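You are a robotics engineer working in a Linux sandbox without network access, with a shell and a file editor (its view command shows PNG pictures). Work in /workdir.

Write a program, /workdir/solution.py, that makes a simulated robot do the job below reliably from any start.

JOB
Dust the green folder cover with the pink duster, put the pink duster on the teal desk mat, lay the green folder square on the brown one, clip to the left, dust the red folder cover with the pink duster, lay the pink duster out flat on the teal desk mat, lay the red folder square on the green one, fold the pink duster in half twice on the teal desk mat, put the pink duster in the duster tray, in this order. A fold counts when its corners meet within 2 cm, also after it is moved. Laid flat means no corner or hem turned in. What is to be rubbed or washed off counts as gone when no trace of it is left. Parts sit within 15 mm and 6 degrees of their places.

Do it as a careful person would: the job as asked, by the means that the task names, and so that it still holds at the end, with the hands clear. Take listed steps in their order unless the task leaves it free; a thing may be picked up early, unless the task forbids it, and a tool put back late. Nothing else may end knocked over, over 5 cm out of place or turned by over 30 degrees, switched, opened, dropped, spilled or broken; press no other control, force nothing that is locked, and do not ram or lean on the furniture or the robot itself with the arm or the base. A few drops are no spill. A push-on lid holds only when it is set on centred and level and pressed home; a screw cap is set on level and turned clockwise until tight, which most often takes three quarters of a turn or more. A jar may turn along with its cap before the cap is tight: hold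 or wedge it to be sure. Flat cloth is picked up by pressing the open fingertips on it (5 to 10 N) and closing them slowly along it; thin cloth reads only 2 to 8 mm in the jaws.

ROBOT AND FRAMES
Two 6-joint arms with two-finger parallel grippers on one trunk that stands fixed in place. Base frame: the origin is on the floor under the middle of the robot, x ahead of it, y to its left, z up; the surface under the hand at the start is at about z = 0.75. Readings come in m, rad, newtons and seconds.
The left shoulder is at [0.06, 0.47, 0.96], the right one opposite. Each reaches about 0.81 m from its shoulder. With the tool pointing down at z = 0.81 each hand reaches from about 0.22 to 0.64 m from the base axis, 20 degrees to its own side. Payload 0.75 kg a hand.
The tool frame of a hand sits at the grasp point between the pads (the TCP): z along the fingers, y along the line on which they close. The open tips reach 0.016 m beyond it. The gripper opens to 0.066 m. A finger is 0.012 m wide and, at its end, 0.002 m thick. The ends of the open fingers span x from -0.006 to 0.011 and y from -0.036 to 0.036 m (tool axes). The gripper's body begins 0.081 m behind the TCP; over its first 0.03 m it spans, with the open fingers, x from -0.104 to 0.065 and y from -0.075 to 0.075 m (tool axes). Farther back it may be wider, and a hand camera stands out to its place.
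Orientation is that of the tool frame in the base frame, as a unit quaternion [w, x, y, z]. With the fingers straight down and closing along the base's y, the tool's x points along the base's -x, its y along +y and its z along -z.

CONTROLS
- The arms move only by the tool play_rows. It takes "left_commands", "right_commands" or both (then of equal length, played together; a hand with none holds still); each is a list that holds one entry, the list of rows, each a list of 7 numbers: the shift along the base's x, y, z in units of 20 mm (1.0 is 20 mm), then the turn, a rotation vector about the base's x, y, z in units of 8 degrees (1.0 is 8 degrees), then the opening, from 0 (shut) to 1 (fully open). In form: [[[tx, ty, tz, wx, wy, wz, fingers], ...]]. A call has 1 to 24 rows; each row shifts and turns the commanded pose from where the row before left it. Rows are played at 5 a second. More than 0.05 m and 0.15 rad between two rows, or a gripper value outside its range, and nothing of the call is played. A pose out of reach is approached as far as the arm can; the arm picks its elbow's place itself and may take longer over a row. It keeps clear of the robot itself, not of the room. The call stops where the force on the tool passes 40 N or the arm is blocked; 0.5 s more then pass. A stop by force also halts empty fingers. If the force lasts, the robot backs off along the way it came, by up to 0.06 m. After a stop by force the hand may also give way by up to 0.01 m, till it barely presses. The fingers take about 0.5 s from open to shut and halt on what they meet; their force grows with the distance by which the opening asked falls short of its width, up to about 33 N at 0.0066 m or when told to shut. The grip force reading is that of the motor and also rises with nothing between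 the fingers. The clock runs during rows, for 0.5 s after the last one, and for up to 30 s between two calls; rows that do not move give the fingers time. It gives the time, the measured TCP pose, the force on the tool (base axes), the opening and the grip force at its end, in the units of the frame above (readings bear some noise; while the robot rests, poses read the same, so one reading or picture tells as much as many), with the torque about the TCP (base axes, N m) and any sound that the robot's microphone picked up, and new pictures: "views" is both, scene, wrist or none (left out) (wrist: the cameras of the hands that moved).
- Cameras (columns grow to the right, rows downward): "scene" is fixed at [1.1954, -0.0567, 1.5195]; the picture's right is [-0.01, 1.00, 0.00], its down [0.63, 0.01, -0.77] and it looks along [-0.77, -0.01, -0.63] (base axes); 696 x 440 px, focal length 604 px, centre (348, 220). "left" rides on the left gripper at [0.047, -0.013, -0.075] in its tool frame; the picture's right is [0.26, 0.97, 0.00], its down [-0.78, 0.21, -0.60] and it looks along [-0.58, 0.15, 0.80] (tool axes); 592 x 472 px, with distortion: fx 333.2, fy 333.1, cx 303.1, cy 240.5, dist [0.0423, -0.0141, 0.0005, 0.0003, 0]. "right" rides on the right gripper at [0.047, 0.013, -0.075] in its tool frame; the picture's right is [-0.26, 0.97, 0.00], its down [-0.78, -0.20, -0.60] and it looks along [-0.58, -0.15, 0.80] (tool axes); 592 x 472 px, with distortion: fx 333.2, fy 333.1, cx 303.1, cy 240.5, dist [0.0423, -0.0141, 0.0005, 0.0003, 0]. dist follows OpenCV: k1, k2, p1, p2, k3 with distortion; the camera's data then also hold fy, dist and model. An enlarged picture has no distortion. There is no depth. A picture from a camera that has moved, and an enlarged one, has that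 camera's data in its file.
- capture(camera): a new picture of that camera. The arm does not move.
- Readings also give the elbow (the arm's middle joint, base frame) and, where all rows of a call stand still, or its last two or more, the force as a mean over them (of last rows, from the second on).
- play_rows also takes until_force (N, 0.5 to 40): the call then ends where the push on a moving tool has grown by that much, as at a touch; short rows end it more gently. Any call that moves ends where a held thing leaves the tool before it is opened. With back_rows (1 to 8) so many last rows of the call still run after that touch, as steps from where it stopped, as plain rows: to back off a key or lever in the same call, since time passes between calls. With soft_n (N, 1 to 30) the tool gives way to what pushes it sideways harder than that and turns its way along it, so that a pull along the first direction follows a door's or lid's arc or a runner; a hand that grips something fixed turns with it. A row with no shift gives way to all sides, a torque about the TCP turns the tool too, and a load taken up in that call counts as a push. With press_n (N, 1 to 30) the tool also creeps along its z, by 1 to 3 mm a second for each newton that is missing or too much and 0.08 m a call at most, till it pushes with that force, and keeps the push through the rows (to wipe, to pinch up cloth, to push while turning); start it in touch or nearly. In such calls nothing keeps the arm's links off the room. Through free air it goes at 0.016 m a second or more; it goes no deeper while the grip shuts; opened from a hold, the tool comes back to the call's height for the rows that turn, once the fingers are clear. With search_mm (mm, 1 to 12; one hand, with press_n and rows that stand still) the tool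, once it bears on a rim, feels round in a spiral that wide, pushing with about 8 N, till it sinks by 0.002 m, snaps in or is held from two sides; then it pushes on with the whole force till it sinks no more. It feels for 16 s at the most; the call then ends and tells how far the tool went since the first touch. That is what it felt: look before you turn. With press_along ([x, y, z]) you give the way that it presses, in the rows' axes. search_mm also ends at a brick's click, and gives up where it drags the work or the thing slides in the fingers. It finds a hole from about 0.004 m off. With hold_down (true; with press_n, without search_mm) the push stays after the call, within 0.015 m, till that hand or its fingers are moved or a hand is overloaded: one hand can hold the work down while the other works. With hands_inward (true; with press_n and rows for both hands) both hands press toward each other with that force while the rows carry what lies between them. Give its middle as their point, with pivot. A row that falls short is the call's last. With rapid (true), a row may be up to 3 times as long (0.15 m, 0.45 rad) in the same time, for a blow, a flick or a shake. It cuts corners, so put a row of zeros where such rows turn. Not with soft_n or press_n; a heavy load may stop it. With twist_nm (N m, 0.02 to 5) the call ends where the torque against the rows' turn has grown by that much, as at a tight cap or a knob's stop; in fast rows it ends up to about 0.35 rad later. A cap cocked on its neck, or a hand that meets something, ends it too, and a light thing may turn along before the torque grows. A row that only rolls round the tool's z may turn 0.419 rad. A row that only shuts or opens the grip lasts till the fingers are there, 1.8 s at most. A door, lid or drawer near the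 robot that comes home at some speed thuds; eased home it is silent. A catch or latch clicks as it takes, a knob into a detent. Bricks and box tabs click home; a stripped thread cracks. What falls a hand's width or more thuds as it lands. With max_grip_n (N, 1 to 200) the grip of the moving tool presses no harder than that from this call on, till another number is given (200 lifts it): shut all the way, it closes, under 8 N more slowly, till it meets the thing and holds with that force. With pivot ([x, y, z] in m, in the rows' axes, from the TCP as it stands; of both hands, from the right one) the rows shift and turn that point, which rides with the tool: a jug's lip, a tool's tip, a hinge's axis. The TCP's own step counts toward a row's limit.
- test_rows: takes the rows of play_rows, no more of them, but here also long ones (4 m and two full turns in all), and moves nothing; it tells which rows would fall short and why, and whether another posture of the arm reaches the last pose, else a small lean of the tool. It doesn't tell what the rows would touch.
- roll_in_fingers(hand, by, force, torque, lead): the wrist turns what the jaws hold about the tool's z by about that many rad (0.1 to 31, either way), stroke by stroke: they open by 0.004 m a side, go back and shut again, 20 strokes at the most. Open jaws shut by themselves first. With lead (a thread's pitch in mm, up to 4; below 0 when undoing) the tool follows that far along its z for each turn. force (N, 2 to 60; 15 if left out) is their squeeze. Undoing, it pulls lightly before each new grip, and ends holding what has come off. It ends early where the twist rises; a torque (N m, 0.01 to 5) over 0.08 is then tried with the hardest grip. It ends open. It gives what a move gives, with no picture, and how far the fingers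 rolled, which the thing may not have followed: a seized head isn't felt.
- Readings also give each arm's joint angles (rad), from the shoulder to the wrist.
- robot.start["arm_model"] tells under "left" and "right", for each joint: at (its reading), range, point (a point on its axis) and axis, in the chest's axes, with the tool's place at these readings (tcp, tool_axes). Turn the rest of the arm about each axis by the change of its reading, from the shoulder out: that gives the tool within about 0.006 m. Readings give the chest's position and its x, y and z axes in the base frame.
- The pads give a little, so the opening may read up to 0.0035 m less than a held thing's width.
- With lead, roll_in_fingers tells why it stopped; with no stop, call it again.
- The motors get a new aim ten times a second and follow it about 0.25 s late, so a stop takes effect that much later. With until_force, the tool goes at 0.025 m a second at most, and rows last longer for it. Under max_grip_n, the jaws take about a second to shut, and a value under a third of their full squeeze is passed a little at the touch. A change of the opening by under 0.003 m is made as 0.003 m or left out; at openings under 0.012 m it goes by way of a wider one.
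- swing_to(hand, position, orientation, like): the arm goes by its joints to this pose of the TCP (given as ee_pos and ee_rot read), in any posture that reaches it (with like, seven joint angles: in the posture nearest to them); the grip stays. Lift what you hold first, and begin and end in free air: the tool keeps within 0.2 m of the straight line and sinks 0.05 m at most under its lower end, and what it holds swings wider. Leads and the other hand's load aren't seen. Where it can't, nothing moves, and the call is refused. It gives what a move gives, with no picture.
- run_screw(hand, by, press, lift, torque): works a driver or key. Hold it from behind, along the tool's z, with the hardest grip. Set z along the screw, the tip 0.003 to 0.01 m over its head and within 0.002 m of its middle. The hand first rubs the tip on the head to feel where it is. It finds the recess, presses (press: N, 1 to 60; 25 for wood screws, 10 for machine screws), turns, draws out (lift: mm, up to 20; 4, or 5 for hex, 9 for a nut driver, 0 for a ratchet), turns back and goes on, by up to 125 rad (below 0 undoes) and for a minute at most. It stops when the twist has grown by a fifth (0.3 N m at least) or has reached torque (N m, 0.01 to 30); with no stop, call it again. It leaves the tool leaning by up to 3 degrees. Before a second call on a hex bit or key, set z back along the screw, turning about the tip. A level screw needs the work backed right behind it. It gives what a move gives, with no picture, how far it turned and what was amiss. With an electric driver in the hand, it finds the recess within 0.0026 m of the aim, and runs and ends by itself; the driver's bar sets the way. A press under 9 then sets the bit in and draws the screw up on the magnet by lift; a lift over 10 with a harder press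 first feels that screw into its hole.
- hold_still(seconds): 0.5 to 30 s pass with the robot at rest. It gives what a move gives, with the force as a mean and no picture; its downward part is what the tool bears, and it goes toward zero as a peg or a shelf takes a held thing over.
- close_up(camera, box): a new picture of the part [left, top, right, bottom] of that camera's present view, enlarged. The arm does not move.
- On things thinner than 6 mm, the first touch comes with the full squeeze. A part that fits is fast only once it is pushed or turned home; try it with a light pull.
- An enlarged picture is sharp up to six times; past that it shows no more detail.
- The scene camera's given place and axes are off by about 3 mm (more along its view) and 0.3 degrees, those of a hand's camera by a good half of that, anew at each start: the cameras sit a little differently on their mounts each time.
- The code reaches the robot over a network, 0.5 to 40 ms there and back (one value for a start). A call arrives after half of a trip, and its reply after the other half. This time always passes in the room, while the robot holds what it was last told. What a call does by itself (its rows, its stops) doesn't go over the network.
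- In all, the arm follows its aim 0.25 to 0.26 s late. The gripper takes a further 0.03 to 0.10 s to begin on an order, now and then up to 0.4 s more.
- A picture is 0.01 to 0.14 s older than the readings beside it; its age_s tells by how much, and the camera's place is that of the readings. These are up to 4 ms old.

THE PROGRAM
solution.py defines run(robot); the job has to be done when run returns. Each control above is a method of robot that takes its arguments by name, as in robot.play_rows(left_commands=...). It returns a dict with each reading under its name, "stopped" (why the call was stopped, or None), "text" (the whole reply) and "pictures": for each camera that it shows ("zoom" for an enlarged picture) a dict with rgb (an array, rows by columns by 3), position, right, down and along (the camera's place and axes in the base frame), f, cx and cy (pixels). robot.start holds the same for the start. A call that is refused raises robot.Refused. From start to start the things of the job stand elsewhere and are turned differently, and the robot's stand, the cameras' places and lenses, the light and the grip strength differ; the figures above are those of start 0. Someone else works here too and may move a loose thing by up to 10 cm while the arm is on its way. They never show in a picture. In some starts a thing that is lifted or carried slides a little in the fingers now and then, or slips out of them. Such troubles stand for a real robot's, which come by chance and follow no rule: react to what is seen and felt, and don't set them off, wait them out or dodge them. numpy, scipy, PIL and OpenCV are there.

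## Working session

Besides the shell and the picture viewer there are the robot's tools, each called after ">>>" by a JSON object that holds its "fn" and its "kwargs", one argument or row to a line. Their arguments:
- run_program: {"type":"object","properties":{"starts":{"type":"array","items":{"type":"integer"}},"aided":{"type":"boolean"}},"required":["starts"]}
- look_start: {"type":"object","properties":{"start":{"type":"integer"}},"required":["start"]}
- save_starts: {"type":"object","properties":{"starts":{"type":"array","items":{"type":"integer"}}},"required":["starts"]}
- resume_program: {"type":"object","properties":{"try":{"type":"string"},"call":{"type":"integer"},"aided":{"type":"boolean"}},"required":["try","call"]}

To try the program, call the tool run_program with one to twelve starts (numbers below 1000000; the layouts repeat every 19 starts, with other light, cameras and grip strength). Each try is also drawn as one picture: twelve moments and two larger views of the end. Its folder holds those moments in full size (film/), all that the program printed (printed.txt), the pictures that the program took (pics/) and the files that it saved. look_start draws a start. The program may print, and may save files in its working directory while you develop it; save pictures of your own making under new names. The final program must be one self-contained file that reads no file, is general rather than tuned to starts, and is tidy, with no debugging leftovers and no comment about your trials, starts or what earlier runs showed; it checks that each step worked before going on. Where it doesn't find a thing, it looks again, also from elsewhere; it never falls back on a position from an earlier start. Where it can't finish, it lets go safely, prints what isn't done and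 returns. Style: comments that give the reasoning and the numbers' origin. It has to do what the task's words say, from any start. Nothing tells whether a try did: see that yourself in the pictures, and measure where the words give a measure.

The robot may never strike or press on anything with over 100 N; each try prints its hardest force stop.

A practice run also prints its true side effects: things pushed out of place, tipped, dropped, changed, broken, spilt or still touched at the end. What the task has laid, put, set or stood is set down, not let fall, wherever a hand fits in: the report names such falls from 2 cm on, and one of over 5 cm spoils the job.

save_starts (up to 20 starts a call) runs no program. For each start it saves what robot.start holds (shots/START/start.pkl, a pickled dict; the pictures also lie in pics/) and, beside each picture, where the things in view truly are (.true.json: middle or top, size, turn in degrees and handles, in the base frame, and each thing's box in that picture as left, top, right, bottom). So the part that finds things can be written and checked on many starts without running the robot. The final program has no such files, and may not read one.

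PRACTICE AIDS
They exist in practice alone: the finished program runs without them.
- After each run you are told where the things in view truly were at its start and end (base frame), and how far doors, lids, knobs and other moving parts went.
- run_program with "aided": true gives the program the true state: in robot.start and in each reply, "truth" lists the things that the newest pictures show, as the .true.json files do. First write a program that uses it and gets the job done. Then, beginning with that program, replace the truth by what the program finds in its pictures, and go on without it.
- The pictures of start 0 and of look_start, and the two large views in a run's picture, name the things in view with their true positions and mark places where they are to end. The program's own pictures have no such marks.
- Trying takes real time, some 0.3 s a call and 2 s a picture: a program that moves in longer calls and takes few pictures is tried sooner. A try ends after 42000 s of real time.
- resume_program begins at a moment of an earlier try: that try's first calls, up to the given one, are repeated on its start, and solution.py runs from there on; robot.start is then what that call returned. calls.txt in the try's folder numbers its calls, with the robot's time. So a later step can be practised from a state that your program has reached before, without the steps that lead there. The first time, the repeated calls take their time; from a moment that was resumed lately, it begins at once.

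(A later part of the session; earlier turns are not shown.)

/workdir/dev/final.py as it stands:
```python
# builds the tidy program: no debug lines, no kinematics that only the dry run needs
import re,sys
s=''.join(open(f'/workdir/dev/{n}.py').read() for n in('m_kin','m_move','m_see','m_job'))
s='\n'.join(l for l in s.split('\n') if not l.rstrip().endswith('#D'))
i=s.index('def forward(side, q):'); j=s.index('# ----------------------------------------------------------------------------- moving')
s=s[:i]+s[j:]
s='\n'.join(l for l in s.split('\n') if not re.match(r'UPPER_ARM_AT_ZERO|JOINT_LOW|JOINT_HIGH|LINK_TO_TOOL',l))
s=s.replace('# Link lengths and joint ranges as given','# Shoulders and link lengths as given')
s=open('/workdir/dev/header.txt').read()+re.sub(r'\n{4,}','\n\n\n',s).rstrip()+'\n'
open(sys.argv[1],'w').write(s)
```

>>> {"fn": "run_program", "kwargs": {
  "starts": [8019,8020,8021,8022,8024,8025,8026,8027,8028,8030,8032,8035],
  "aided": false
}}

```text
start 8019: the program ran to its end; ended at 639 s after 438 calls; force stops 0; side effects: none; picture: runs/026_start8019/film.png
truly, at the start (base frame, m): pink duster middle [0.489, -0.089, 0.759], its own corners [[0.357, 0.059, 0.758], [0.351, -0.233, 0.757], [0.62, -0.237, 0.757], [0.625, 0.041, 0.757]], 98% lying open; green folder cover middle [0.44, 0.258, 0.812], turned to -0.0 degrees (shut 0.0, open 182.0); teal desk mat top [0.489, -0.089, 0.754], turned -91.0 degrees; green folder middle [0.444, 0.271, 0.806], turned -86.0 degrees; red folder cover middle [0.439, 0.286, 0.798], turned to -0.0 degrees (shut 0.0, open 182.0); red folder middle [0.443, 0.299, 0.792], turned -87.0 degrees; duster tray middle [0.444, 0.284, 0.767], turned -87.0 degrees; teal desk mat middle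 [0.489, -0.089, 0.752], turned -91.0 degrees; stationery drawer middle [0.414, 0.0, 0.637], slid to 0.0 (shut 0.0, open 0.27)
truly, at the end (base frame, m): pink duster middle [0.399, 0.292, 0.766], its own corners [[0.338, 0.215, 0.769], [0.349, 0.212, 0.763], [0.348, 0.212, 0.757], [0.338, 0.227, 0.774]], 27% lying open; green folder cover middle [0.477, -0.442, 0.791], turned to -0.0 degrees (shut 0.0, open 182.0); teal desk mat top [0.489, -0.09, 0.754], turned -91.0 degrees; green folder middle [0.481, -0.428, 0.785], turned -89.0 degrees; red folder cover middle [0.478, -0.445, 0.805], turned to -0.0 degrees (shut 0.0, open 182.0); red folder middle [0.482, -0.431, 0.799], turned -89.0 degrees; dust tray top [0.44, 0.287, 0.754], turned -86.0 degrees; duster tray middle [0.44, 0.287, 0.767], turned -86.0 degrees
truly, parts that move: green folder cover turns from 0 (shut) to 182 (open) degrees: -0 at the start, -0 to 0.2 on the way, -0 at the end; red folder cover turns from 0 (shut) to 182 (open) degrees: -0 at the start, -0 to 0.9 on the way, -0 at the end; stationery drawer slides from 0 (shut) to 270 (open) mm: 0 at the start, 0 to 0 on the way, 0 at the end; brown folder cover turns from 0 (shut) to 182 (open) degrees: -0 at the start, -0 to -0 on the way, -0 at the end; grey folder cover turns from 0 (shut) to 182 (open) degrees: -0 at the start, -0 to -0 on the way, -0 at the end
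The duster is working loose, and is taken anew.
Done.

start 8020: the program ran to its end; ended at 615 s after 398 calls; force stops 0; side effects: none; picture: runs/026_start8020/film.png
truly, at the start (base frame, m): pink duster middle [0.48, -0.085, 0.759], its own corners [[0.346, 0.06, 0.758], [0.345, -0.232, 0.757], [0.614, -0.23, 0.757], [0.614, 0.048, 0.757]], 98% lying open; green folder cover middle [0.458, 0.258, 0.812], turned to -0.0 degrees (shut 0.0, open 182.0); teal desk mat top [0.48, -0.085, 0.754], turned -90.0 degrees; green folder middle [0.463, 0.272, 0.806], turned -89.0 degrees; red folder cover middle [0.458, 0.286, 0.798], turned to -0.0 degrees (shut 0.0, open 182.0); red folder middle [0.463, 0.3, 0.792], turned -90.0 degrees; duster tray middle [0.463, 0.284, 0.767], turned -90.0 degrees; teal desk mat middle [0.48, -0.085, 0.752], turned -90.0 degrees; stationery drawer middle [0.414, 0.0, 0.637], slid to 0.0 (shut 0.0, open 0.27)
truly, at the end (base frame, m): pink duster middle [0.416, 0.288, 0.767], its own corners [[0.353, 0.209, 0.769], [0.358, 0.214, 0.762], [0.357, 0.22, 0.757], [0.36, 0.22, 0.778]], 27% lying open; green folder cover middle [0.472, -0.443, 0.791], turned to -0.0 degrees (shut 0.0, open 182.0); teal desk mat top [0.48, -0.086, 0.754], turned -90.0 degrees; green folder middle [0.477, -0.43, 0.785], turned -89.0 degrees; red folder cover middle [0.473, -0.447, 0.805], turned to -0.0 degrees (shut 0.0, open 182.0); red folder middle [0.477, -0.433, 0.799], turned -88.0 degrees; dust tray top [0.46, 0.281, 0.754], turned -90.0 degrees; duster tray middle [0.46, 0.281, 0.767], turned -90.0 degrees; teal desk mat middle [0.48, -0.086, 0.752], turned -90.0 degrees; brown folder middle [0.48, -0.425, 0.771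], turned -89.0 degrees
truly, parts that move: green folder cover turns from 0 (shut) to 182 (open) degrees: -0 at the start, -0 to 1.1 on the way, -0 at the end; red folder cover turns from 0 (shut) to 182 (open) degrees: -0 at the start, -0 to 0.8 on the way, -0 at the end; stationery drawer slides from 0 (shut) to 270 (open) mm: 0 at the start, 0 to 0 on the way, 0 at the end; brown folder cover turns from 0 (shut) to 182 (open) degrees: -0 at the start, -0 to -0 on the way, -0 at the end; grey folder cover turns from 0 (shut) to 182 (open) degrees: -0 at the start, -0 to -0 on the way, -0 at the end
Done.

start 8021: the program ran to its end; ended at 642 s after 453 calls; force stops 0; side effects: none; picture: runs/026_start8021/film.png
truly, at the start (base frame, m): pink duster middle [0.441, -0.138, 0.759], its own corners [[0.302, 0.002, 0.758], [0.312, -0.29, 0.757], [0.581, -0.279, 0.757], [0.57, -0.001, 0.757]], 98% lying open; green folder cover middle [0.432, 0.202, 0.812], turned to -0.0 degrees (shut 0.0, open 182.0); teal desk mat top [0.441, -0.138, 0.754], turned -88.0 degrees; green folder middle [0.436, 0.216, 0.806], turned -85.0 degrees; red folder cover middle [0.43, 0.23, 0.798], turned to -0.0 degrees (shut 0.0, open 182.0); red folder middle [0.434, 0.244, 0.792], turned -86.0 degrees; teal desk mat middle [0.441, -0.138, 0.752], turned -88.0 degrees; duster tray middle [0.435, 0.229, 0.767], turned -86.0 degrees
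truly, at the end (base frame, m): pink duster middle [0.395, 0.256, 0.766], its own corners [[0.333, 0.182, 0.771], [0.333, 0.183, 0.762], [0.332, 0.187, 0.757], [0.34, 0.192, 0.778]], 26% lying open; green folder cover middle [0.425, -0.488, 0.791], turned to -0.0 degrees (shut 0.0, open 182.0); teal desk mat top [0.441, -0.138, 0.754], turned -88.0 degrees; green folder middle [0.43, -0.474, 0.785], turned -92.0 degrees; red folder cover middle [0.426, -0.489, 0.805], turned to -0.0 degrees (shut 0.0, open 182.0); red folder middle [0.431, -0.476, 0.799], turned -93.0 degrees; dust tray top [0.433, 0.247, 0.754], turned -89.0 degrees; duster tray middle [0.433, 0.247, 0.767], turned -89.0 degrees; teal desk mat middle [0.441, -0.138, 0.752], turned -88.0 degrees; brown folder middle [0.43, -0.475, 0.771], turned -89.0 degrees; grey folder middle [0.43, -0.475, 0.757], turned -90.0 degrees
truly, parts that move: green folder cover turns from 0 (shut) to 182 (open) degrees: -0 at the start, -0 to 1.3 on the way, -0 at the end; red folder cover turns from 0 (shut) to 182 (open) degrees: -0 at the start, -0 to 1.1 on the way, -0 at the end; brown folder cover turns from 0 (shut) to 182 (open) degrees: -0 at the start, -0 to -0 on the way, -0 at the end; grey folder cover turns from 0 (shut) to 182 (open) degrees: -0 at the start, -0 to -0 on the way, -0 at the end; stationery drawer slides from 0 (shut) to 270 (open) mm: 0 at the start, 0 to 0 on the way, 0 at the end
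Done.

start 8022: the program ran to its end; ended at 540 s after 390 calls; force stops 0; side effects: none; picture: runs/026_start8022/film.png
truly, at the start (base frame, m): pink duster middle [0.43, -0.185, 0.759], its own corners [[0.296, -0.04, 0.758], [0.295, -0.332, 0.757], [0.564, -0.331, 0.757], [0.564, -0.053, 0.757]], 98% lying open; green folder cover middle [0.381, 0.138, 0.812], turned to -0.0 degrees (shut 0.0, open 182.0); teal desk mat top [0.43, -0.185, 0.754], turned -90.0 degrees; green folder middle [0.386, 0.151, 0.806], turned -92.0 degrees; red folder cover middle [0.382, 0.166, 0.798], turned to -0.0 degrees (shut 0.0, open 182.0); red folder middle [0.387, 0.179, 0.792], turned -93.0 degrees; duster tray middle [0.387, 0.164, 0.767], turned -93.0 degrees; teal desk mat middle [0.43, -0.185, 0.752], turned -90.0 degrees; index card middle [0.66, 0.22, 0.751], turned -87.0 degrees
truly, at the end (base frame, m): pink duster middle [0.36, 0.176, 0.767], its own corners [[0.288, 0.103, 0.768], [0.296, 0.111, 0.761], [0.299, 0.116, 0.757], [0.294, 0.113, 0.776]], 28% lying open; green folder cover middle [0.424, -0.536, 0.791], turned to -0.0 degrees (shut 0.0, open 182.0); teal desk mat top [0.43, -0.185, 0.754], turned -90.0 degrees; green folder middle [0.429, -0.522, 0.785], turned -90.0 degrees; red folder cover middle [0.421, -0.531, 0.805], turned to -0.0 degrees (shut 0.0, open 182.0); red folder middle [0.426, -0.518, 0.799], turned -91.0 degrees; dust tray top [0.387, 0.165, 0.754], turned -94.0 degrees; duster tray middle [0.387, 0.165, 0.767], turned -94.0 degrees; teal desk mat middle [0.43, -0.185, 0.752], turned -90.0 degrees
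truly, parts that move: green folder cover turns from 0 (shut) to 182 (open) degrees: -0 at the start, -0 to 0.5 on the way, -0 at the end; red folder cover turns from 0 (shut) to 182 (open) degrees: -0 at the start, -0 to 1 on the way, -0 at the end; brown folder cover turns from 0 (shut) to 182 (open) degrees: -0 at the start, -0 to -0 on the way, -0 at the end; grey folder cover turns from 0 (shut) to 182 (open) degrees: -0 at the start, -0 to -0 on the way, -0 at the end; stationery drawer slides from 0 (shut) to 270 (open) mm: 0 at the start, 0 to 0 on the way, 0 at the end
Done.

start 8024: the program ran to its end; ended at 638 s after 425 calls; force stops 0; side effects: none; picture: runs/026_start8024/film.png
truly, at the start (base frame, m): pink duster middle [0.458, -0.195, 0.759], its own corners [[0.322, -0.052, 0.758], [0.325, -0.343, 0.757], [0.594, -0.338, 0.757], [0.59, -0.06, 0.757]], 99% lying open; green folder cover middle [0.406, 0.157, 0.812], turned to -0.0 degrees (shut 0.0, open 182.0); teal desk mat top [0.458, -0.195, 0.754], turned -89.0 degrees; green folder middle [0.411, 0.17, 0.806], turned -91.0 degrees; red folder cover middle [0.408, 0.185, 0.798], turned to -0.0 degrees (shut 0.0, open 182.0); red folder middle [0.413, 0.198, 0.792], turned -92.0 degrees; teal desk mat middle [0.458, -0.195, 0.752], turned -89.0 degrees; duster tray middle [0.412, 0.183, 0.767], turned -92.0 degrees
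truly, at the end (base frame, m): pink duster middle [0.396, 0.194, 0.767], its own corners [[0.328, 0.124, 0.771], [0.329, 0.126, 0.762], [0.329, 0.13, 0.757], [0.332, 0.137, 0.779]], 26% lying open; green folder cover middle [0.421, -0.541, 0.791], turned to -0.0 degrees (shut 0.0, open 182.0); teal desk mat top [0.458, -0.195, 0.754], turned -89.0 degrees; green folder middle [0.425, -0.528, 0.785], turned -90.0 degrees; red folder cover middle [0.419, -0.543, 0.805], turned to -0.0 degrees (shut 0.0, open 182.0); red folder middle [0.424, -0.53, 0.799], turned -90.0 degrees; dust tray top [0.412, 0.187, 0.754], turned -94.0 degrees; duster tray middle [0.412, 0.187, 0.767], turned -94.0 degrees; teal desk mat middle [0.458, -0.195, 0.752], turned -89.0 degrees
truly, parts that move: green folder cover turns from 0 (shut) to 182 (open) degrees: -0 at the start, -0 to 3.6 on the way, -0 at the end; red folder cover turns from 0 (shut) to 182 (open) degrees: -0 at the start, -0 to 1.3 on the way, -0 at the end; brown folder cover turns from 0 (shut) to 182 (open) degrees: -0 at the start, -0 to -0 on the way, -0 at the end; grey folder cover turns from 0 (shut) to 182 (open) degrees: -0 at the start, -0 to -0 on the way, -0 at the end
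The duster is working loose, and is taken anew.
Done.

start 8025: the program ran to its end; ended at 598 s after 430 calls; force stops 0; side effects: none; picture: runs/026_start8025/film.png
truly, at the start (base frame, m): pink duster middle [0.48, -0.085, 0.759], its own corners [[0.346, 0.06, 0.758], [0.345, -0.232, 0.757], [0.614, -0.231, 0.757], [0.614, 0.047, 0.757]], 98% lying open; green folder cover middle [0.454, 0.238, 0.812], turned to -0.0 degrees (shut 0.0, open 182.0); teal desk mat top [0.48, -0.085, 0.754], turned -90.0 degrees; green folder middle [0.458, 0.252, 0.806], turned -89.0 degrees; red folder cover middle [0.454, 0.266, 0.798], turned to -0.0 degrees (shut 0.0, open 182.0); red folder middle [0.458, 0.28, 0.792], turned -90.0 degrees; teal desk mat middle [0.48, -0.085, 0.752], turned -90.0 degrees; duster tray middle [0.458, 0.264, 0.767], turned -90.0 degrees; index card middle [0.71, 0.32, 0.751], turned -87.0 degrees; brown folder middle [0.48, -0.425, 0.771], turned -89.0 degrees
truly, at the end (base frame, m): pink duster middle [0.424, 0.28, 0.767], its own corners [[0.372, 0.2, 0.771], [0.367, 0.201, 0.763], [0.364, 0.208, 0.759], [0.378, 0.211, 0.776]], 26% lying open; green folder cover middle [0.48, -0.439, 0.791], turned to -0.0 degrees (shut 0.0, open 182.0); teal desk mat top [0.48, -0.086, 0.754], turned -90.0 degrees; green folder middle [0.485, -0.426, 0.785], turned -91.0 degrees; red folder cover middle [0.48, -0.441, 0.805], turned to -0.0 degrees (shut 0.0, open 182.0); red folder middle [0.485, -0.428, 0.799], turned -92.0 degrees; dust tray top [0.459, 0.269, 0.754], turned -90.0 degrees; duster tray middle [0.459, 0.269, 0.767], turned -90.0 degrees; teal desk mat middle [0.48, -0.086, 0.752], turned -90.0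 degrees; brown folder middle [0.48, -0.425, 0.771], turned -89.0 degrees
truly, parts that move: green folder cover turns from 0 (shut) to 182 (open) degrees: -0 at the start, -0 to 1.2 on the way, -0 at the end; red folder cover turns from 0 (shut) to 182 (open) degrees: -0 at the start, -0 to 1.1 on the way, -0 at the end; stationery drawer slides from 0 (shut) to 270 (open) mm: 0 at the start, 0 to 0 on the way, 0 at the end; brown folder cover turns from 0 (shut) to 182 (open) degrees: -0 at the start, -0 to -0 on the way, -0 at the end; grey folder cover turns from 0 (shut) to 182 (open) degrees: -0 at the start, -0 to -0 on the way, -0 at the end; black-spined folder cover turns from 0 (shut) to 182 (open) degrees: -0 at the start, -0 to -0 on the way, -0 at the end
Done.

start 8026: the program ran to its end; ended at 596 s after 404 calls; force stops 0; side effects: none; picture: runs/026_start8026/film.png
truly, at the start (base frame, m): pink duster middle [0.497, -0.086, 0.759], its own corners [[0.362, 0.058, 0.758], [0.363, -0.234, 0.757], [0.633, -0.23, 0.757], [0.63, 0.048, 0.757]], 98% lying open; green folder cover middle [0.435, 0.213, 0.812], turned to -0.0 degrees (shut 0.0, open 182.0); teal desk mat top [0.497, -0.086, 0.754], turned -90.0 degrees; green folder middle [0.439, 0.227, 0.806], turned -86.0 degrees; red folder cover middle [0.434, 0.241, 0.798], turned to -0.0 degrees (shut 0.0, open 182.0); red folder middle [0.438, 0.255, 0.792], turned -87.0 degrees; teal desk mat middle [0.497, -0.086, 0.752], turned -90.0 degrees
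truly, at the end (base frame, m): pink duster middle [0.419, 0.24, 0.767], its own corners [[0.363, 0.161, 0.772], [0.364, 0.16, 0.76], [0.36, 0.167, 0.757], [0.365, 0.173, 0.779]], 26% lying open; green folder cover middle [0.472, -0.442, 0.791], turned to -0.0 degrees (shut 0.0, open 182.0); teal desk mat top [0.497, -0.087, 0.754], turned -89.0 degrees; green folder middle [0.477, -0.428, 0.785], turned -90.0 degrees; red folder cover middle [0.469, -0.445, 0.805], turned to -0.0 degrees (shut 0.0, open 182.0); red folder middle [0.474, -0.431, 0.799], turned -90.0 degrees; dust tray top [0.44, 0.238, 0.754], turned -88.0 degrees; duster tray middle [0.44, 0.238, 0.767], turned -88.0 degrees; brown folder middle [0.48, -0.425, 0.771], turned -89.0 degrees
truly, parts that move: green folder cover turns from 0 (shut) to 182 (open) degrees: -0 at the start, -0 to 1 on the way, -0 at the end; red folder cover turns from 0 (shut) to 182 (open) degrees: -0 at the start, -0 to 0.7 on the way, -0 at the end; brown folder cover turns from 0 (shut) to 182 (open) degrees: -0 at the start, -0 to -0 on the way, -0 at the end; grey folder cover turns from 0 (shut) to 182 (open) degrees: -0 at the start, -0 to -0 on the way, -0 at the end; black-spined folder cover turns from 0 (shut) to 182 (open) degrees: -0 at the start, -0 to -0 on the way, -0 at the end; stationery drawer slides from 0 (shut) to 270 (open) mm: 0 at the start, 0 to 0 on the way, 0 at the end
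Done.

start 8027: the program ran to its end; ended at 650 s after 442 calls; force stops 0; side effects: none; picture: runs/026_start8027/film.png
truly, at the start (base frame, m): pink duster middle [0.449, -0.194, 0.759], its own corners [[0.31, -0.054, 0.758], [0.319, -0.345, 0.757], [0.588, -0.335, 0.757], [0.578, -0.057, 0.757]], 98% lying open; green folder cover middle [0.447, 0.15, 0.812], turned to -0.0 degrees (shut 0.0, open 182.0); teal desk mat top [0.449, -0.194, 0.754], turned -88.0 degrees; green folder middle [0.451, 0.164, 0.806], turned -85.0 degrees; red folder cover middle [0.445, 0.178, 0.798], turned to -0.0 degrees (shut 0.0, open 182.0); red folder middle [0.448, 0.192, 0.792], turned -86.0 degrees; teal desk mat middle [0.449, -0.194, 0.752], turned -88.0 degrees; duster tray middle [0.45, 0.176, 0.767], turned -86.0 degrees
truly, at the end (base frame, m): pink duster middle [0.398, 0.182, 0.767], its own corners [[0.332, 0.107, 0.769], [0.337, 0.11, 0.761], [0.34, 0.115, 0.757], [0.34, 0.118, 0.777]], 27% lying open; teal desk mat top [0.449, -0.194, 0.754], turned -88.0 degrees; green folder middle [0.425, -0.525, 0.785], turned -89.0 degrees; red folder cover middle [0.425, -0.541, 0.805], turned to -0.0 degrees (shut 0.0, open 182.0); red folder middle [0.429, -0.528, 0.799], turned -89.0 degrees; dust tray top [0.45, 0.179, 0.754], turned -88.0 degrees; duster tray middle [0.45, 0.179, 0.767], turned -88.0 degrees; teal desk mat middle [0.449, -0.194, 0.752], turned -88.0 degrees
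truly, parts that move: green folder cover turns from 0 (shut) to 182 (open) degrees: -0 at the start, -0 to 2.7 on the way, -0 at the end; red folder cover turns from 0 (shut) to 182 (open) degrees: -0 at the start, -0 to 1.1 on the way, -0 at the end; brown folder cover turns from 0 (shut) to 182 (open) degrees: -0 at the start, -0 to -0 on the way, -0 at the end; grey folder cover turns from 0 (shut) to 182 (open) degrees: -0 at the start, -0 to -0 on the way, -0 at the end
Done.

start 8028: the program ran to its end; ended at 601 s after 407 calls; force stops 0; side effects: none; picture: runs/026_start8028/film.png
truly, at the start (base frame, m): pink duster middle [0.444, -0.244, 0.759], its own corners [[0.304, -0.104, 0.758], [0.316, -0.396, 0.757], [0.585, -0.383, 0.757], [0.572, -0.105, 0.757]], 99% lying open; green folder cover middle [0.381, 0.088, 0.812], turned to -0.0 degrees (shut 0.0, open 182.0); teal desk mat top [0.444, -0.243, 0.754], turned -88.0 degrees; green folder middle [0.385, 0.102, 0.806], turned -89.0 degrees; red folder cover middle [0.381, 0.116, 0.798], turned to -0.0 degrees (shut 0.0, open 182.0); red folder middle [0.385, 0.13, 0.792], turned -90.0 degrees; teal desk mat middle [0.444, -0.243, 0.752], turned -88.0 degrees; duster tray middle [0.385, 0.114, 0.767], turned -90.0 degrees
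truly, at the end (base frame, m): pink duster middle [0.362, 0.115, 0.767], its own corners [[0.302, 0.033, 0.762], [0.299, 0.048, 0.759], [0.298, 0.059, 0.757], [0.303, 0.046, 0.774]], 27% lying open; green folder cover middle [0.425, -0.591, 0.791], turned to -0.0 degrees (shut 0.0, open 182.0); teal desk mat top [0.444, -0.243, 0.754], turned -88.0 degrees; green folder middle [0.429, -0.577, 0.785], turned -89.0 degrees; red folder cover middle [0.426, -0.59, 0.805], turned to -0.0 degrees (shut 0.0, open 182.0); red folder middle [0.43, -0.576, 0.799], turned -89.0 degrees; dust tray top [0.386, 0.115, 0.754], turned -92.0 degrees; duster tray middle [0.386, 0.115, 0.767], turned -92.0 degrees; teal desk mat middle [0.444, -0.243, 0.752], turned -88.0 degrees
truly, parts that move: green folder cover turns from 0 (shut) to 182 (open) degrees: -0 at the start, -0 to 1.8 on the way, -0 at the end; red folder cover turns from 0 (shut) to 182 (open) degrees: -0 at the start, -0 to 2.4 on the way, -0 at the end; brown folder cover turns from 0 (shut) to 182 (open) degrees: -0 at the start, -0 to -0 on the way, -0 at the end; grey folder cover turns from 0 (shut) to 182 (open) degrees: -0 at the start, -0 to -0 on the way, -0 at the end; black-spined folder cover turns from 0 (shut) to 182 (open) degrees: -0 at the start, -0 to -0 on the way, -0 at the end
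Done.

start 8030: the program ran to its end; ended at 768 s after 497 calls; force stops 0; side effects: none; picture: runs/026_start8030/film.png
truly, at the start (base frame, m): pink duster middle [0.484, -0.095, 0.759], its own corners [[0.355, 0.055, 0.758], [0.344, -0.237, 0.757], [0.613, -0.245, 0.757], [0.622, 0.033, 0.757]], 99% lying open; green folder cover middle [0.477, 0.244, 0.812], turned to -0.0 degrees (shut 0.0, open 182.0); teal desk mat top [0.484, -0.095, 0.754], turned -92.0 degrees; green folder middle [0.481, 0.257, 0.806], turned -88.0 degrees; red folder cover middle [0.476, 0.272, 0.798], turned to -0.0 degrees (shut 0.0, open 182.0); red folder middle [0.481, 0.285, 0.792], turned -89.0 degrees; teal desk mat middle [0.484, -0.095, 0.752], turned -92.0 degrees; duster tray middle [0.481, 0.27, 0.767], turned -89.0 degrees
truly, at the end (base frame, m): pink duster middle [0.434, 0.291, 0.766], its own corners [[0.366, 0.219, 0.768], [0.368, 0.22, 0.757], [0.368, 0.242, 0.757], [0.378, 0.217, 0.781]], 26% lying open; green folder cover middle [0.476, -0.441, 0.791], turned to -0.0 degrees (shut 0.0, open 182.0); teal desk mat top [0.481, -0.102, 0.754], turned -91.0 degrees; green folder middle [0.481, -0.428, 0.785], turned -89.0 degrees; red folder cover middle [0.476, -0.446, 0.805], turned to -0.0 degrees (shut 0.0, open 182.0); red folder middle [0.481, -0.432, 0.799], turned -89.0 degrees; dust tray top [0.482, 0.278, 0.754], turned -92.0 degrees; duster tray middle [0.482, 0.278, 0.767], turned -92.0 degrees; teal desk mat middle [0.481, -0.102, 0.752], turned -91.0 degrees
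truly, parts that move: green folder cover turns from 0 (shut) to 182 (open) degrees: -0 at the start, -0 to 1.4 on the way, -0 at the end; red folder cover turns from 0 (shut) to 182 (open) degrees: -0 at the start, -0 to 0.9 on the way, -0 at the end; brown folder cover turns from 0 (shut) to 182 (open) degrees: -0 at the start, -0 to -0 on the way, -0 at the end; grey folder cover turns from 0 (shut) to 182 (open) degrees: -0 at the start, -0 to -0 on the way, -0 at the end; stationery drawer slides from 0 (shut) to 270 (open) mm: 0 at the start, 0 to 0 on the way, 0 at the end
The duster is working loose, and is taken anew.
Done.

start 8032: the program ran to its end; ended at 584 s after 385 calls; force stops 0; side effects: none; picture: runs/026_start8032/film.png
truly, at the start (base frame, m): pink duster middle [0.43, -0.185, 0.759], its own corners [[0.296, -0.04, 0.758], [0.295, -0.332, 0.757], [0.564, -0.33, 0.757], [0.564, -0.052, 0.757]], 98% lying open; green folder cover middle [0.397, 0.154, 0.812], turned to -0.0 degrees (shut 0.0, open 182.0); teal desk mat top [0.43, -0.185, 0.754], turned -90.0 degrees; green folder middle [0.402, 0.167, 0.806], turned -90.0 degrees; red folder cover middle [0.398, 0.182, 0.798], turned to -0.0 degrees (shut 0.0, open 182.0); red folder middle [0.402, 0.195, 0.792], turned -91.0 degrees; teal desk mat middle [0.43, -0.185, 0.752], turned -90.0 degrees; duster tray middle [0.402, 0.18, 0.767], turned -91.0 degrees
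truly, at the end (base frame, m): pink duster middle [0.359, 0.195, 0.767], its own corners [[0.301, 0.114, 0.762], [0.289, 0.129, 0.758], [0.29, 0.144, 0.757], [0.306, 0.122, 0.773]], 29% lying open; green folder cover middle [0.426, -0.54, 0.791], turned to -0.0 degrees (shut 0.0, open 182.0); teal desk mat top [0.43, -0.185, 0.754], turned -90.0 degrees; green folder middle [0.43, -0.527, 0.785], turned -90.0 degrees; red folder cover middle [0.424, -0.546, 0.805], turned to -0.0 degrees (shut 0.0, open 182.0); red folder middle [0.428, -0.533, 0.799], turned -90.0 degrees; dust tray top [0.402, 0.19, 0.754], turned -93.0 degrees; duster tray middle [0.402, 0.19, 0.767], turned -93.0 degrees; teal desk mat middle [0.43, -0.185, 0.752], turned -90.0 degrees
truly, parts that move: green folder cover turns from 0 (shut) to 182 (open) degrees: -0 at the start, -0 to 2.5 on the way, -0 at the end; red folder cover turns from 0 (shut) to 182 (open) degrees: -0 at the start, -0 to 1.4 on the way, -0 at the end; stationery drawer slides from 0 (shut) to 270 (open) mm: 0 at the start, 0 to 0 on the way, 0 at the end; brown folder cover turns from 0 (shut) to 182 (open) degrees: -0 at the start, -0 to -0 on the way, -0 at the end; grey folder cover turns from 0 (shut) to 182 (open) degrees: -0 at the start, -0 to -0 on the way, -0 at the end
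Done.

start 8035: the program ran to its end; ended at 624 s after 397 calls; force stops 3, the hardest at 53 N; side effects: none; picture: runs/026_start8035/film.png
truly, at the start (base frame, m): pink duster middle [0.502, -0.092, 0.759], its own corners [[0.37, 0.055, 0.758], [0.365, -0.237, 0.757], [0.634, -0.239, 0.757], [0.638, 0.039, 0.757]], 98% lying open; green folder cover middle [0.486, 0.248, 0.812], turned to -0.0 degrees (shut 0.0, open 182.0); teal desk mat top [0.502, -0.092, 0.754], turned -91.0 degrees; green folder middle [0.491, 0.262, 0.806], turned -90.0 degrees; red folder cover middle [0.487, 0.276, 0.798], turned to -0.0 degrees (shut 0.0, open 182.0); red folder middle [0.492, 0.29, 0.792], turned -91.0 degrees; teal desk mat middle [0.502, -0.092, 0.752], turned -91.0 degrees; duster tray middle [0.491, 0.274, 0.767], turned -91.0 degrees
truly, at the end (base frame, m): pink duster middle [0.535, -0.09, 0.762], its own corners [[0.501, -0.082, 0.762], [0.415, -0.2, 0.757], [0.622, -0.216, 0.757], [0.635, 0.061, 0.758]], 66% lying open; green folder cover middle [0.475, -0.437, 0.791], turned to -0.0 degrees (shut 0.0, open 182.0); teal desk mat top [0.503, -0.095, 0.754], turned -90.0 degrees; green folder middle [0.48, -0.424, 0.785], turned -89.0 degrees; red folder cover middle [0.483, 0.059, 0.794], turned to -0.0 degrees (shut 0.0, open 182.0); red folder middle [0.481, 0.073, 0.79], turned -61.0 degrees; duster tray middle [0.456, 0.203, 0.767], turned -90.0 degrees
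truly, parts that move: green folder cover turns from 0 (shut) to 182 (open) degrees: -0 at the start, -0 to 1 on the way, -0 at the end; red folder cover turns from 0 (shut) to 182 (open) degrees: -0 at the start, -0 to -0 on the way, -0 at the end; brown folder cover turns from 0 (shut) to 182 (open) degrees: -0 at the start, -0 to -0 on the way, -0 at the end; grey folder cover turns from 0 (shut) to 182 (open) degrees: -0 at the start, -0 to -0 on the way, -0 at the end; black-spined folder cover turns from 0 (shut) to 182 (open) degrees: -0 at the start, -0 to -0 on the way, -0 at the end
Could not lay the red folder on the green one: stopped in row 6 (right hand): the force on the tool passed its limit at 42 N (the readings are from after the stop); the commanded pose is now the measured one
Could not lay the red folder on the green one: stopped in row 6 (right hand): the force on the tool passed its limit at 53 N (the readings are from after the stop); the commanded pose is now the measured one
Could not lay the red folder on the green one: stopped in row 6 (right hand): the force on the tool passed its limit at 49 N (the readings are from after the stop); the commanded pose is now the measured one
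Not done: lay the red folder on the green one; put the tray back in its place; fold the duster twice; put the duster in the tray; leave the stack square.
```

```bash
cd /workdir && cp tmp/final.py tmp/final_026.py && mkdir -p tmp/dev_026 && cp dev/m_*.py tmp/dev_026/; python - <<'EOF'
import numpy as np
C={8019:[[338,215,769],[349,212,763],[348,212,757],[338,227,774]],8020:[[353,209,769],[358,214,762],[357,220,757],[360,220,778]],8021:[[333,182,771],[333,183,762],[332,187,757],[340,192,778]],8022:[[288,103,768],[296,111,761],[299,116,757],[294,113,776]],8024:[[328,124,771],[329,126,762],[329,130,757],[332,137,779]],8025:[[372,200,771],[367,201,763],[364,208,759],[378,211,776]],8026:[[363,161,772],[364,160,760],[360,167,757],[365,173,779]],8027:[[332,107,769],[337,110,761],[340,115,757],[340,118,777]],8028:[[302,33,762],[299,48,759],[298,59,757],[303,46,774]],8030:[[366,219,768],[368,220,757],[368,242,757],[378,217,781]],8032:[[301,114,762],[289,129,758],[290,144,757],[306,122,773]]}
for k,c in C.items():
    c=np.array(c,float); print(k,round(max(np.linalg.norm((a-b)[:2]) for a in c for b in c),1),round(max(np.linalg.norm(a-b) for a in c for b in c),1),(c-c[2])[[1,0,3],:2].astype(int).tolist())
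EOF
for s in runs/026_*; do echo $s $(grep -h "# gap seen\|# seen\|# spine" $s/trace.txt | sed 's/across.*//' | tr '\n' ' ') $(grep -h "# off lifted" $s/trace.txt | tail -2 | tr '\n' ' '); done
```

```text
8019 18.6 24.8 [[1, 0], [-10, 3], [-10, 15]]
8020 13.0 21.2 [[1, -6], [-4, -11], [3, 0]]
8021 12.2 23.0 [[1, -4], [1, -5], [8, 5]]
8022 17.0 20.3 [[-3, -5], [-11, -13], [-5, -3]]
8024 13.6 23.3 [[0, -4], [-1, -6], [3, 7]]
8025 14.9 22.2 [[3, -7], [8, -8], [14, 3]]
8026 13.0 23.3 [[4, -7], [3, -6], [5, 6]]
8027 13.6 20.2 [[-3, -5], [-8, -8], [0, 3]]
8028 26.3 26.8 [[1, -11], [4, -26], [5, -13]]
8030 26.9 36.1 [[0, -22], [-2, -23], [10, -25]]
8032 32.0 32.3 [[-1, -15], [11, -30], [16, -22]]
runs/026_start8019 # seen [-13 6] # gap seen 20 # spine 9 0.93 # off lifted right [2 -36 16] w 5.7 # off lifted left [15 -29 27] w 8.7
runs/026_start8020 # seen [-7 -4] # gap seen 14 # spine 2 0.9 # off lifted right [1 -35 20] w 4.4 # off lifted left [23 -36 20] w 8.8
runs/026_start8021 # seen [2 2] # gap seen 12 # spine 5 0.94 # off lifted right [1 -29 28] w 4.6 # off lifted left [14 -32 32] w 9.4
runs/026_start8022 # seen [-10 -6] # gap seen 18 # spine -4 0.86 # off lifted right [-6 -41 24] w 6.7 # off lifted left [13 -39 34] w 9.0
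runs/026_start8024 # seen [-4 3] # gap seen 13 # spine 6 0.92 # off lifted right [-3 -40 24] w 6.9 # off lifted left [6 -30 26] w 9.1
runs/026_start8025 # seen [3 2] # gap seen 13 # spine 3 0.93 # off lifted right [-1 -30 23] w 4.4 # off lifted left [15 -28 25] w 8.8
runs/026_start8026 # seen [0 0] # gap seen 10 # spine 6 0.94 # off lifted right [2 -30 25] w 4.1 # off lifted left [16 -31 24] w 8.2
runs/026_start8027 # seen [-6 -3] # gap seen 13 # spine -2 0.89 # off lifted right [-3 -41 20] w 4.6 # off lifted left [10 -37 42] w 9.1
runs/026_start8028 # seen [0 -7] # gap seen 16 # spine 0 0.91 # off lifted right [-2 -38 26] w 4.6 # off lifted left [11 -36 24] w 9.4
runs/026_start8030 # seen [-5 0] # gap seen 10 # spine 1 0.95 # off lifted right [1 -35 24] w 5.8 # off lifted left [18 -35 31] w 8.8
runs/026_start8032 # seen [0 -14] # gap seen 23 # seen [1 -8] # gap seen 16 # spine -4 0.92 # off lifted right [-5 -41 25] w 5.7 # off lifted left [8 -31 30] w 9.0
runs/026_start8035 # off lifted left [10 -1 26] w 2.5 # off lifted right [8 4 42] w 2.7
```

View /workdir/runs/026_start8035/film.png

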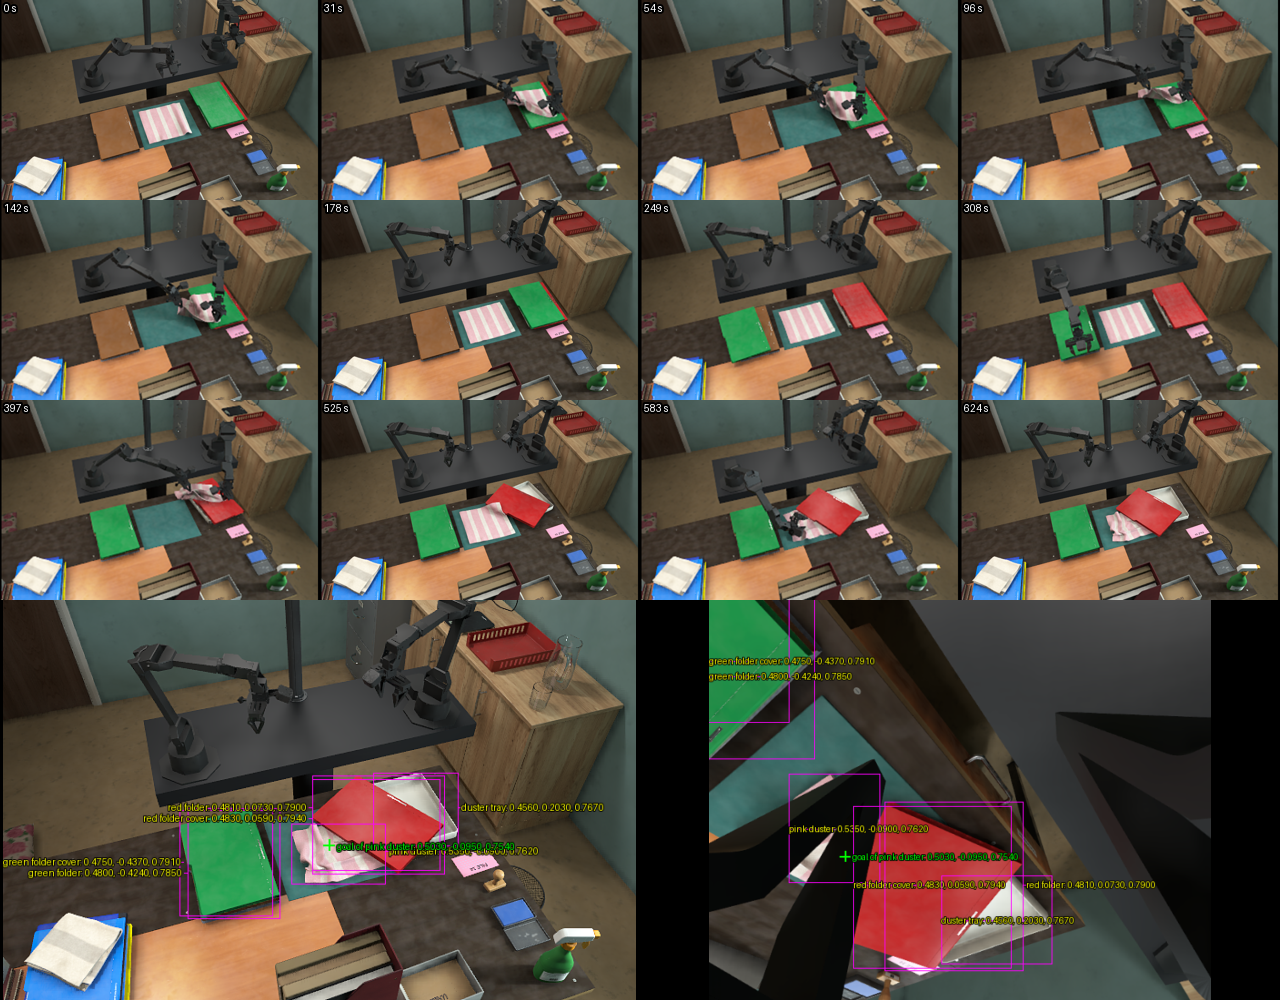

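```bash
cd /workdir && awk '/### lay the red/{f=1} f' runs/026_start8035/trace.txt | cut -c1-170 | head -120; ls runs/026_start8035 | tr '\n' ' '
```

```text
### lay the red folder on the green one
## find from_scene red [447 161 799] 37.3 0.88
push_spine:1517 t=526.6 l [318 253 1001] e=[1 3 2] ln=0 F=[-7 4 -3] w=65.9 g=0  
# moved? red [0 0 0] 0.89
push:1476 t=528.6 l [425 205 842] e=[2 3 8] ln=1 F=[1 -1 4] w=65.9 g=0  
push:1477 t=529.7 l [425 204 815] e=[4 5 7] ln=0 F=[1 0 3] w=65.9 g=0  
push:1478 t=530.6 l [423 202 804] e=[5 5 7] ln=0 F=[2 -1 4] w=65.9 g=0  
feel_down:284 t=531.3 l [422 202 800] e=[3 6 7] ln=0 F=[2 -1 3] w=65.9 g=0  
feel_down:284 t=532.0 l [422 202 799] e=[3 5 10] ln=0 F=[-2 3 9] w=65.9 g=0  
push:1482 t=533.9 l [374 290 836] e=[2 1 3] ln=1 F=[7 -5 -2] w=65.9 g=0  
push:1483 t=535.0 l [374 290 814] e=[4 3 10] ln=1 F=[2 0 3] w=65.9 g=0  
push:1484 t=536.1 l [373 287 792] e=[0 9 6] ln=1 F=[-6 4 1] w=65.9 g=0  
push:1486 t=537.0 l [381 271 792] e=[-1 8 5] ln=0 F=[-6 5 2] w=65.9 g=0  
push:1489 t=538.1 l [409 229 793] e=[-1 11 5] ln=0 F=[-8 7 5] w=65.8 g=0  
push:1490 t=538.8 l [412 222 793] e=[0 11 5] ln=0 F=[-8 6 5] w=65.9 g=0  
push:1491 t=540.5 l [396 241 901] e=[0 4 -7] ln=1 F=[0 -1 -4] w=65.9 g=0  
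park:703 t=542.6 l [165 222 1027] e=[5 2 7] ln=0 F=[4 -6 3] w=65.9 g=0  
park:703 t=542.6 r [167 -220 1022] e=[7 0 2] ln=1 F=[3 6 2] w=66.0 g=0  
## find from_scene red [468 119 799] 33.9 0.97
push_spine:1517 t=546.2 l [341 219 1002] e=[-2 3 3] ln=0 F=[-6 4 -2] w=65.9 g=0  
push_spine:1517 t=546.2 r [528 -40 796] e=[1 -2 -6] ln=56 F=[-14 -8 5] w=66.0 g=0  
# moved? red [0 0 0] 0.9
push_spine:1521 t=547.4 r [525 -29 795] e=[13 -13 -1] ln=56 F=[-11 -10 7] w=65.7 g=0  
push_spine:1522 t=549.1 r [524 -17 793] e=[39 -32 5] ln=56 F=[4 -9 10] w=65.5 g=0  
push:1476 t=551.0 l [447 165 842] e=[0 3 8] ln=0 F=[0 -2 3] w=65.9 g=0  
push:1477 t=552.1 l [448 163 813] e=[1 4 6] ln=0 F=[0 -1 3] w=65.9 g=0  
push:1478 t=553.0 l [447 164 803] e=[1 7 5] ln=0 F=[-3 1 3] w=65.9 g=0  
feel_down:284 t=553.7 l [447 164 800] e=[2 6 5] ln=0 F=[-2 1 4] w=65.9 g=0  
feel_down:284 t=554.4 l [448 163 799] e=[2 6 9] ln=0 F=[-2 0 8] w=65.8 g=0  
feel_down:284 t=555.1 l [448 163 799] e=[2 5 13] ln=0 F=[-4 3 13] w=65.9 g=0  
push:1482 t=557.2 l [404 253 833] e=[2 3 0] ln=1 F=[9 -6 -2] w=65.9 g=0  
push:1483 t=558.3 l [405 253 816] e=[5 5 9] ln=1 F=[2 1 3] w=65.9 g=0  
push:1484 t=559.4 l [398 247 793] e=[-2 9 6] ln=1 F=[-7 4 1] w=65.9 g=0  
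push:1486 t=560.3 l [411 234 793] e=[-1 9 5] ln=0 F=[-6 5 1] w=65.9 g=0  
push:1489 t=561.2 l [433 195 793] e=[1 11 4] ln=0 F=[-9 7 2] w=65.9 g=0  
push:1490 t=561.9 l [433 189 792] e=[1 12 3] ln=0 F=[-8 8 2] w=65.8 g=0  
push:1491 t=563.6 l [418 208 903] e=[0 4 -7] ln=1 F=[0 0 -5] w=65.9 g=0  
push_spine:1528 t=565.4 r [522 -40 795] e=[-8 11 -2] ln=56 F=[-1 2 4] w=65.5 g=0  
park:703 t=569.7 l [167 223 1022] e=[7 3 2] ln=0 F=[4 -6 2] w=65.9 g=0  
park:703 t=569.7 r [166 -216 1021] e=[6 4 1] ln=2 F=[3 4 2] w=66.0 g=0  
## find from_scene red [482 80 799] 31.5 0.87
## find from_scene green [482 -417 792] 0.7 0.97
pick:1573 t=572.5 r [551 -78 904] e=[1 0 -8] ln=56 F=[-15 -6 0] w=63.0 g=0  
# moved? red [-1 0 0] 0.75
# bearings 141 [18 28 15] [-8.5  0.5  1. ]
pick:1577 t=574.0 r [549 -78 840] e=[-1 1 -2] ln=56 F=[2 1 2] w=60.0 g=0  
# bearings 51 [3 -1 0] [ 0.4 -2.   4.9]
pick:1579 t=575.2 r [536 -46 814] e=[-2 -1 -4] ln=56 F=[-11 -5 5] w=60.0 g=0  
pick:1580 t=576.6 r [545 -28 808] e=[19 -19 14] ln=56 F=[-9 -14 17] w=58.2 g=0  
pick:1581 t=578.5 r [551 -14 810] e=[0 0 0] ln=57 F=[1 1 2] w=59.1 g=0  stopped in row 6 (right hand): the force on the tool passed its limit at 42 N (the reading
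Traceback (most recent call last):
  File "solution.py" line 1777 in run
    step()
    ~~~~^^
  File "solution.py" line 1766 in <lambda>
    "lay the red folder on the green one": lambda: folders.stack("red" RED_TOP "green" BROWN_TOP + FOLDER_THICKNESS),
                                                   ~~~~~~~~~~~~~^^^^^^^^^^^^^^^^^^^^^^^^^^^^^^^^^^^^^^^^^^^^^^^^^^^^^^^
  File "solution.py" line 1692 in stack
    self.pick(colour folder)
    ~~~~~~~~~^^^^^^^^^^^^^^^^
  File "solution.py" line 1581 in pick
    steer((hand tip rot) step=0.010)
    ~~~~~^^^^^^^^^^^^^^^^^^^^^^^^^^^^^^
  File "solution.py" line 275 in steer
    play(*[path for path _ _ in moves] **options)
    ~~~~^^^^^^^^^^^^^^^^^^^^^^^^^^^^^^^^^^^^^^^^^^^^
  File "solution.py" line 258 in play
    raise Blocked(stop)
<run_path>.Blocked: stopped in row 6 (right hand): the force on the tool passed its limit at 42 N (the readings are from after the stop); the commanded pose is now the me

let_go_saf:1750 t=580.4 l [172 226 1078] e=[5 3 0] ln=0 F=[-3 5 -6] w=65.9 g=0  
let_go_saf:1750 t=582.5 r [561 -69 813] e=[-9 12 -3] ln=58 F=[11 7 -4] w=60.4 g=0  
park:703 t=587.2 l [164 222 1020] e=[4 2 0] ln=0 F=[3 -5 2] w=65.9 g=0  
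park:703 t=587.2 r [165 -219 1029] e=[5 1 9] ln=1 F=[4 5 2] w=64.0 g=0  
### lay the red folder on the green one
## find from_scene red [482 80 799] 31.5 0.87
## find from_scene green [482 -417 792] 0.7 0.97
pick:1573 t=590.5 r [549 -80 913] e=[-2 -1 1] ln=55 F=[-12 -4 1] w=61.1 g=0  
# moved? red [0 0 0] 0.85
# bearings 185 [0 -2 6] [-0.7 -0.1  0.6]
pick:1577 t=592.1 r [552 -79 846] e=[1 -1 5] ln=55 F=[-2 -1 3] w=61.1 g=0  
# bearings 59 [2 -2 -2] [ 0.4 -1.9  4.5]
pick:1579 t=593.5 r [540 -50 817] e=[4 -6 6] ln=56 F=[-10 -6 8] w=60.7 g=0  
pick:1580 t=595.0 r [551 -32 815] e=[32 -29 31] ln=57 F=[-16 -20 25] w=58.5 g=0  
pick:1581 t=596.5 r [558 -24 818] e=[0 0 0] ln=58 F=[2 2 3] w=60.3 g=0  stopped in row 6 (right hand): the force on the tool passed its limit at 53 N (the reading
Traceback (most recent call last):
  File "solution.py" line 1777 in run
    step()
    ~~~~^^
  File "solution.py" line 1766 in <lambda>
    "lay the red folder on the green one": lambda: folders.stack("red" RED_TOP "green" BROWN_TOP + FOLDER_THICKNESS),
                                                   ~~~~~~~~~~~~~^^^^^^^^^^^^^^^^^^^^^^^^^^^^^^^^^^^^^^^^^^^^^^^^^^^^^^^
  File "solution.py" line 1692 in stack
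    self.pick(colour folder)
    ~~~~~~~~~^^^^^^^^^^^^^^^^
  File "solution.py" line 1581 in pick
    steer((hand tip rot) step=0.010)
    ~~~~~^^^^^^^^^^^^^^^^^^^^^^^^^^^^^^
  File "solution.py" line 275 in steer
    play(*[path for path _ _ in moves] **options)
    ~~~~^^^^^^^^^^^^^^^^^^^^^^^^^^^^^^^^^^^^^^^^^^^^
  File "solution.py" line 258 in play
    raise Blocked(stop)
<run_path>.Blocked: stopped in row 6 (right hand): the force on the tool passed its limit at 53 N (the readings are from after the stop); the commanded pose is now the me

let_go_saf:1750 t=598.4 l [167 223 1075] e=[3 2 -2] ln=0 F=[-3 5 -4] w=65.9 g=0  
let_go_saf:1750 t=600.5 r [565 -80 819] e=[-8 12 -5] ln=58 F=[10 7 -4] w=59.5 g=0  
park:703 t=605.7 l [166 222 1018] e=[6 2 -2] ln=0 F=[4 -6 2] w=65.9 g=0  
park:703 t=605.7 r [162 -223 1025] e=[2 -3 5] ln=1 F=[2 0 -2] w=66.0 g=0  
### lay the red folder on the green one
## find from_scene red [482 80 799] 31.5 0.87
## find from_scene green [482 -417 792] 0.7 0.97
pick:1573 t=609.1 r [549 -80 914] e=[-2 -1 2] ln=55 F=[-13 -4 2] w=63.0 g=0  
# moved? red [0 0 0] 0.85
# bearings 179 [0 -1 1] [-0.1  0.1  0.1]
pick:1577 t=610.4 r [549 -80 843] e=[-2 -2 1] ln=55 F=[-6 -2 3] w=60.0 g=0  
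# bearings 58 [2 -1 -2] [ 0.5 -1.9  4.5]
pick:1579 t=611.8 r [543 -52 818] e=[4 -10 3] ln=56 F=[-10 -6 7] w=59.7 g=0  
pick:1580 t=613.3 r [554 -33 815] e=[35 -33 28] ln=57 F=[-12 -19 23] w=57.8 g=0  
pick:1581 t=614.8 r [560 -24 819] e=[0 0 0] ln=58 F=[-3 0 3] w=59.5 g=0  stopped in row 6 (right hand): the force on the tool passed its limit at 49 N (the reading
calls.txt film film.png pics printed.txt solution.py trace.txt v001_wrist_left.pkl v001_wrist_left.png v002_wrist_right.pkl v002_wrist_right.png v003_cover_scene.pkl v003_cover_scene.png v004_cover_scene.pkl v004_cover_scene.png v005_cover_scene.pkl v005_cover_scene.png v006_laid_scene.pkl v006_laid_scene.png v007_slid_scene.pkl v007_slid_scene.png v008_slid_scene.pkl v008_slid_scene.png v009_V1_right.pkl v009_V1_right.png v010_V2_right.pkl v010_V2_right.png v011_tab_scene.pkl v011_tab_scene.png v012_raised_scene.pkl v012_raised_scene.png v013_carried_scene.pkl v013_carried_scene.png v014_lowered_scene.pkl v014_lowered_scene.png v015_square_scene.pkl v015_square_scene.png v016_square_scene.pkl v016_square_scene.png v017_square_scene.pkl v017_square_scene.png v018_square_scene.pkl v018_square_scene.png v019_square_scene.pkl v019_square_scene.png v020_wrist_left.pkl v020_wrist_left.png v021_wrist_right.pkl v021_wrist_right.png v022_cover_scene.pkl v022_cover_scene.png v023_cover_scene.pkl v023_cover_scene.png v024_cover_scene.pkl v024_cover_scene.png v025_laid_scene.pkl v025_laid_scene.png v026_slid_scene.pkl v026_slid_scene.png v027_slid_scene.pkl v027_slid_scene.png v028_V1_right.pkl v028_V1_right.png v029_V2_right.pkl v029_V2_right.png v030_V1_right.pkl v030_V1_right.png v031_V2_right.pkl v031_V2_right.png v032_V1_right.pkl v032_V1_right.png v033_V2_right.pkl v033_V2_right.png 
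```

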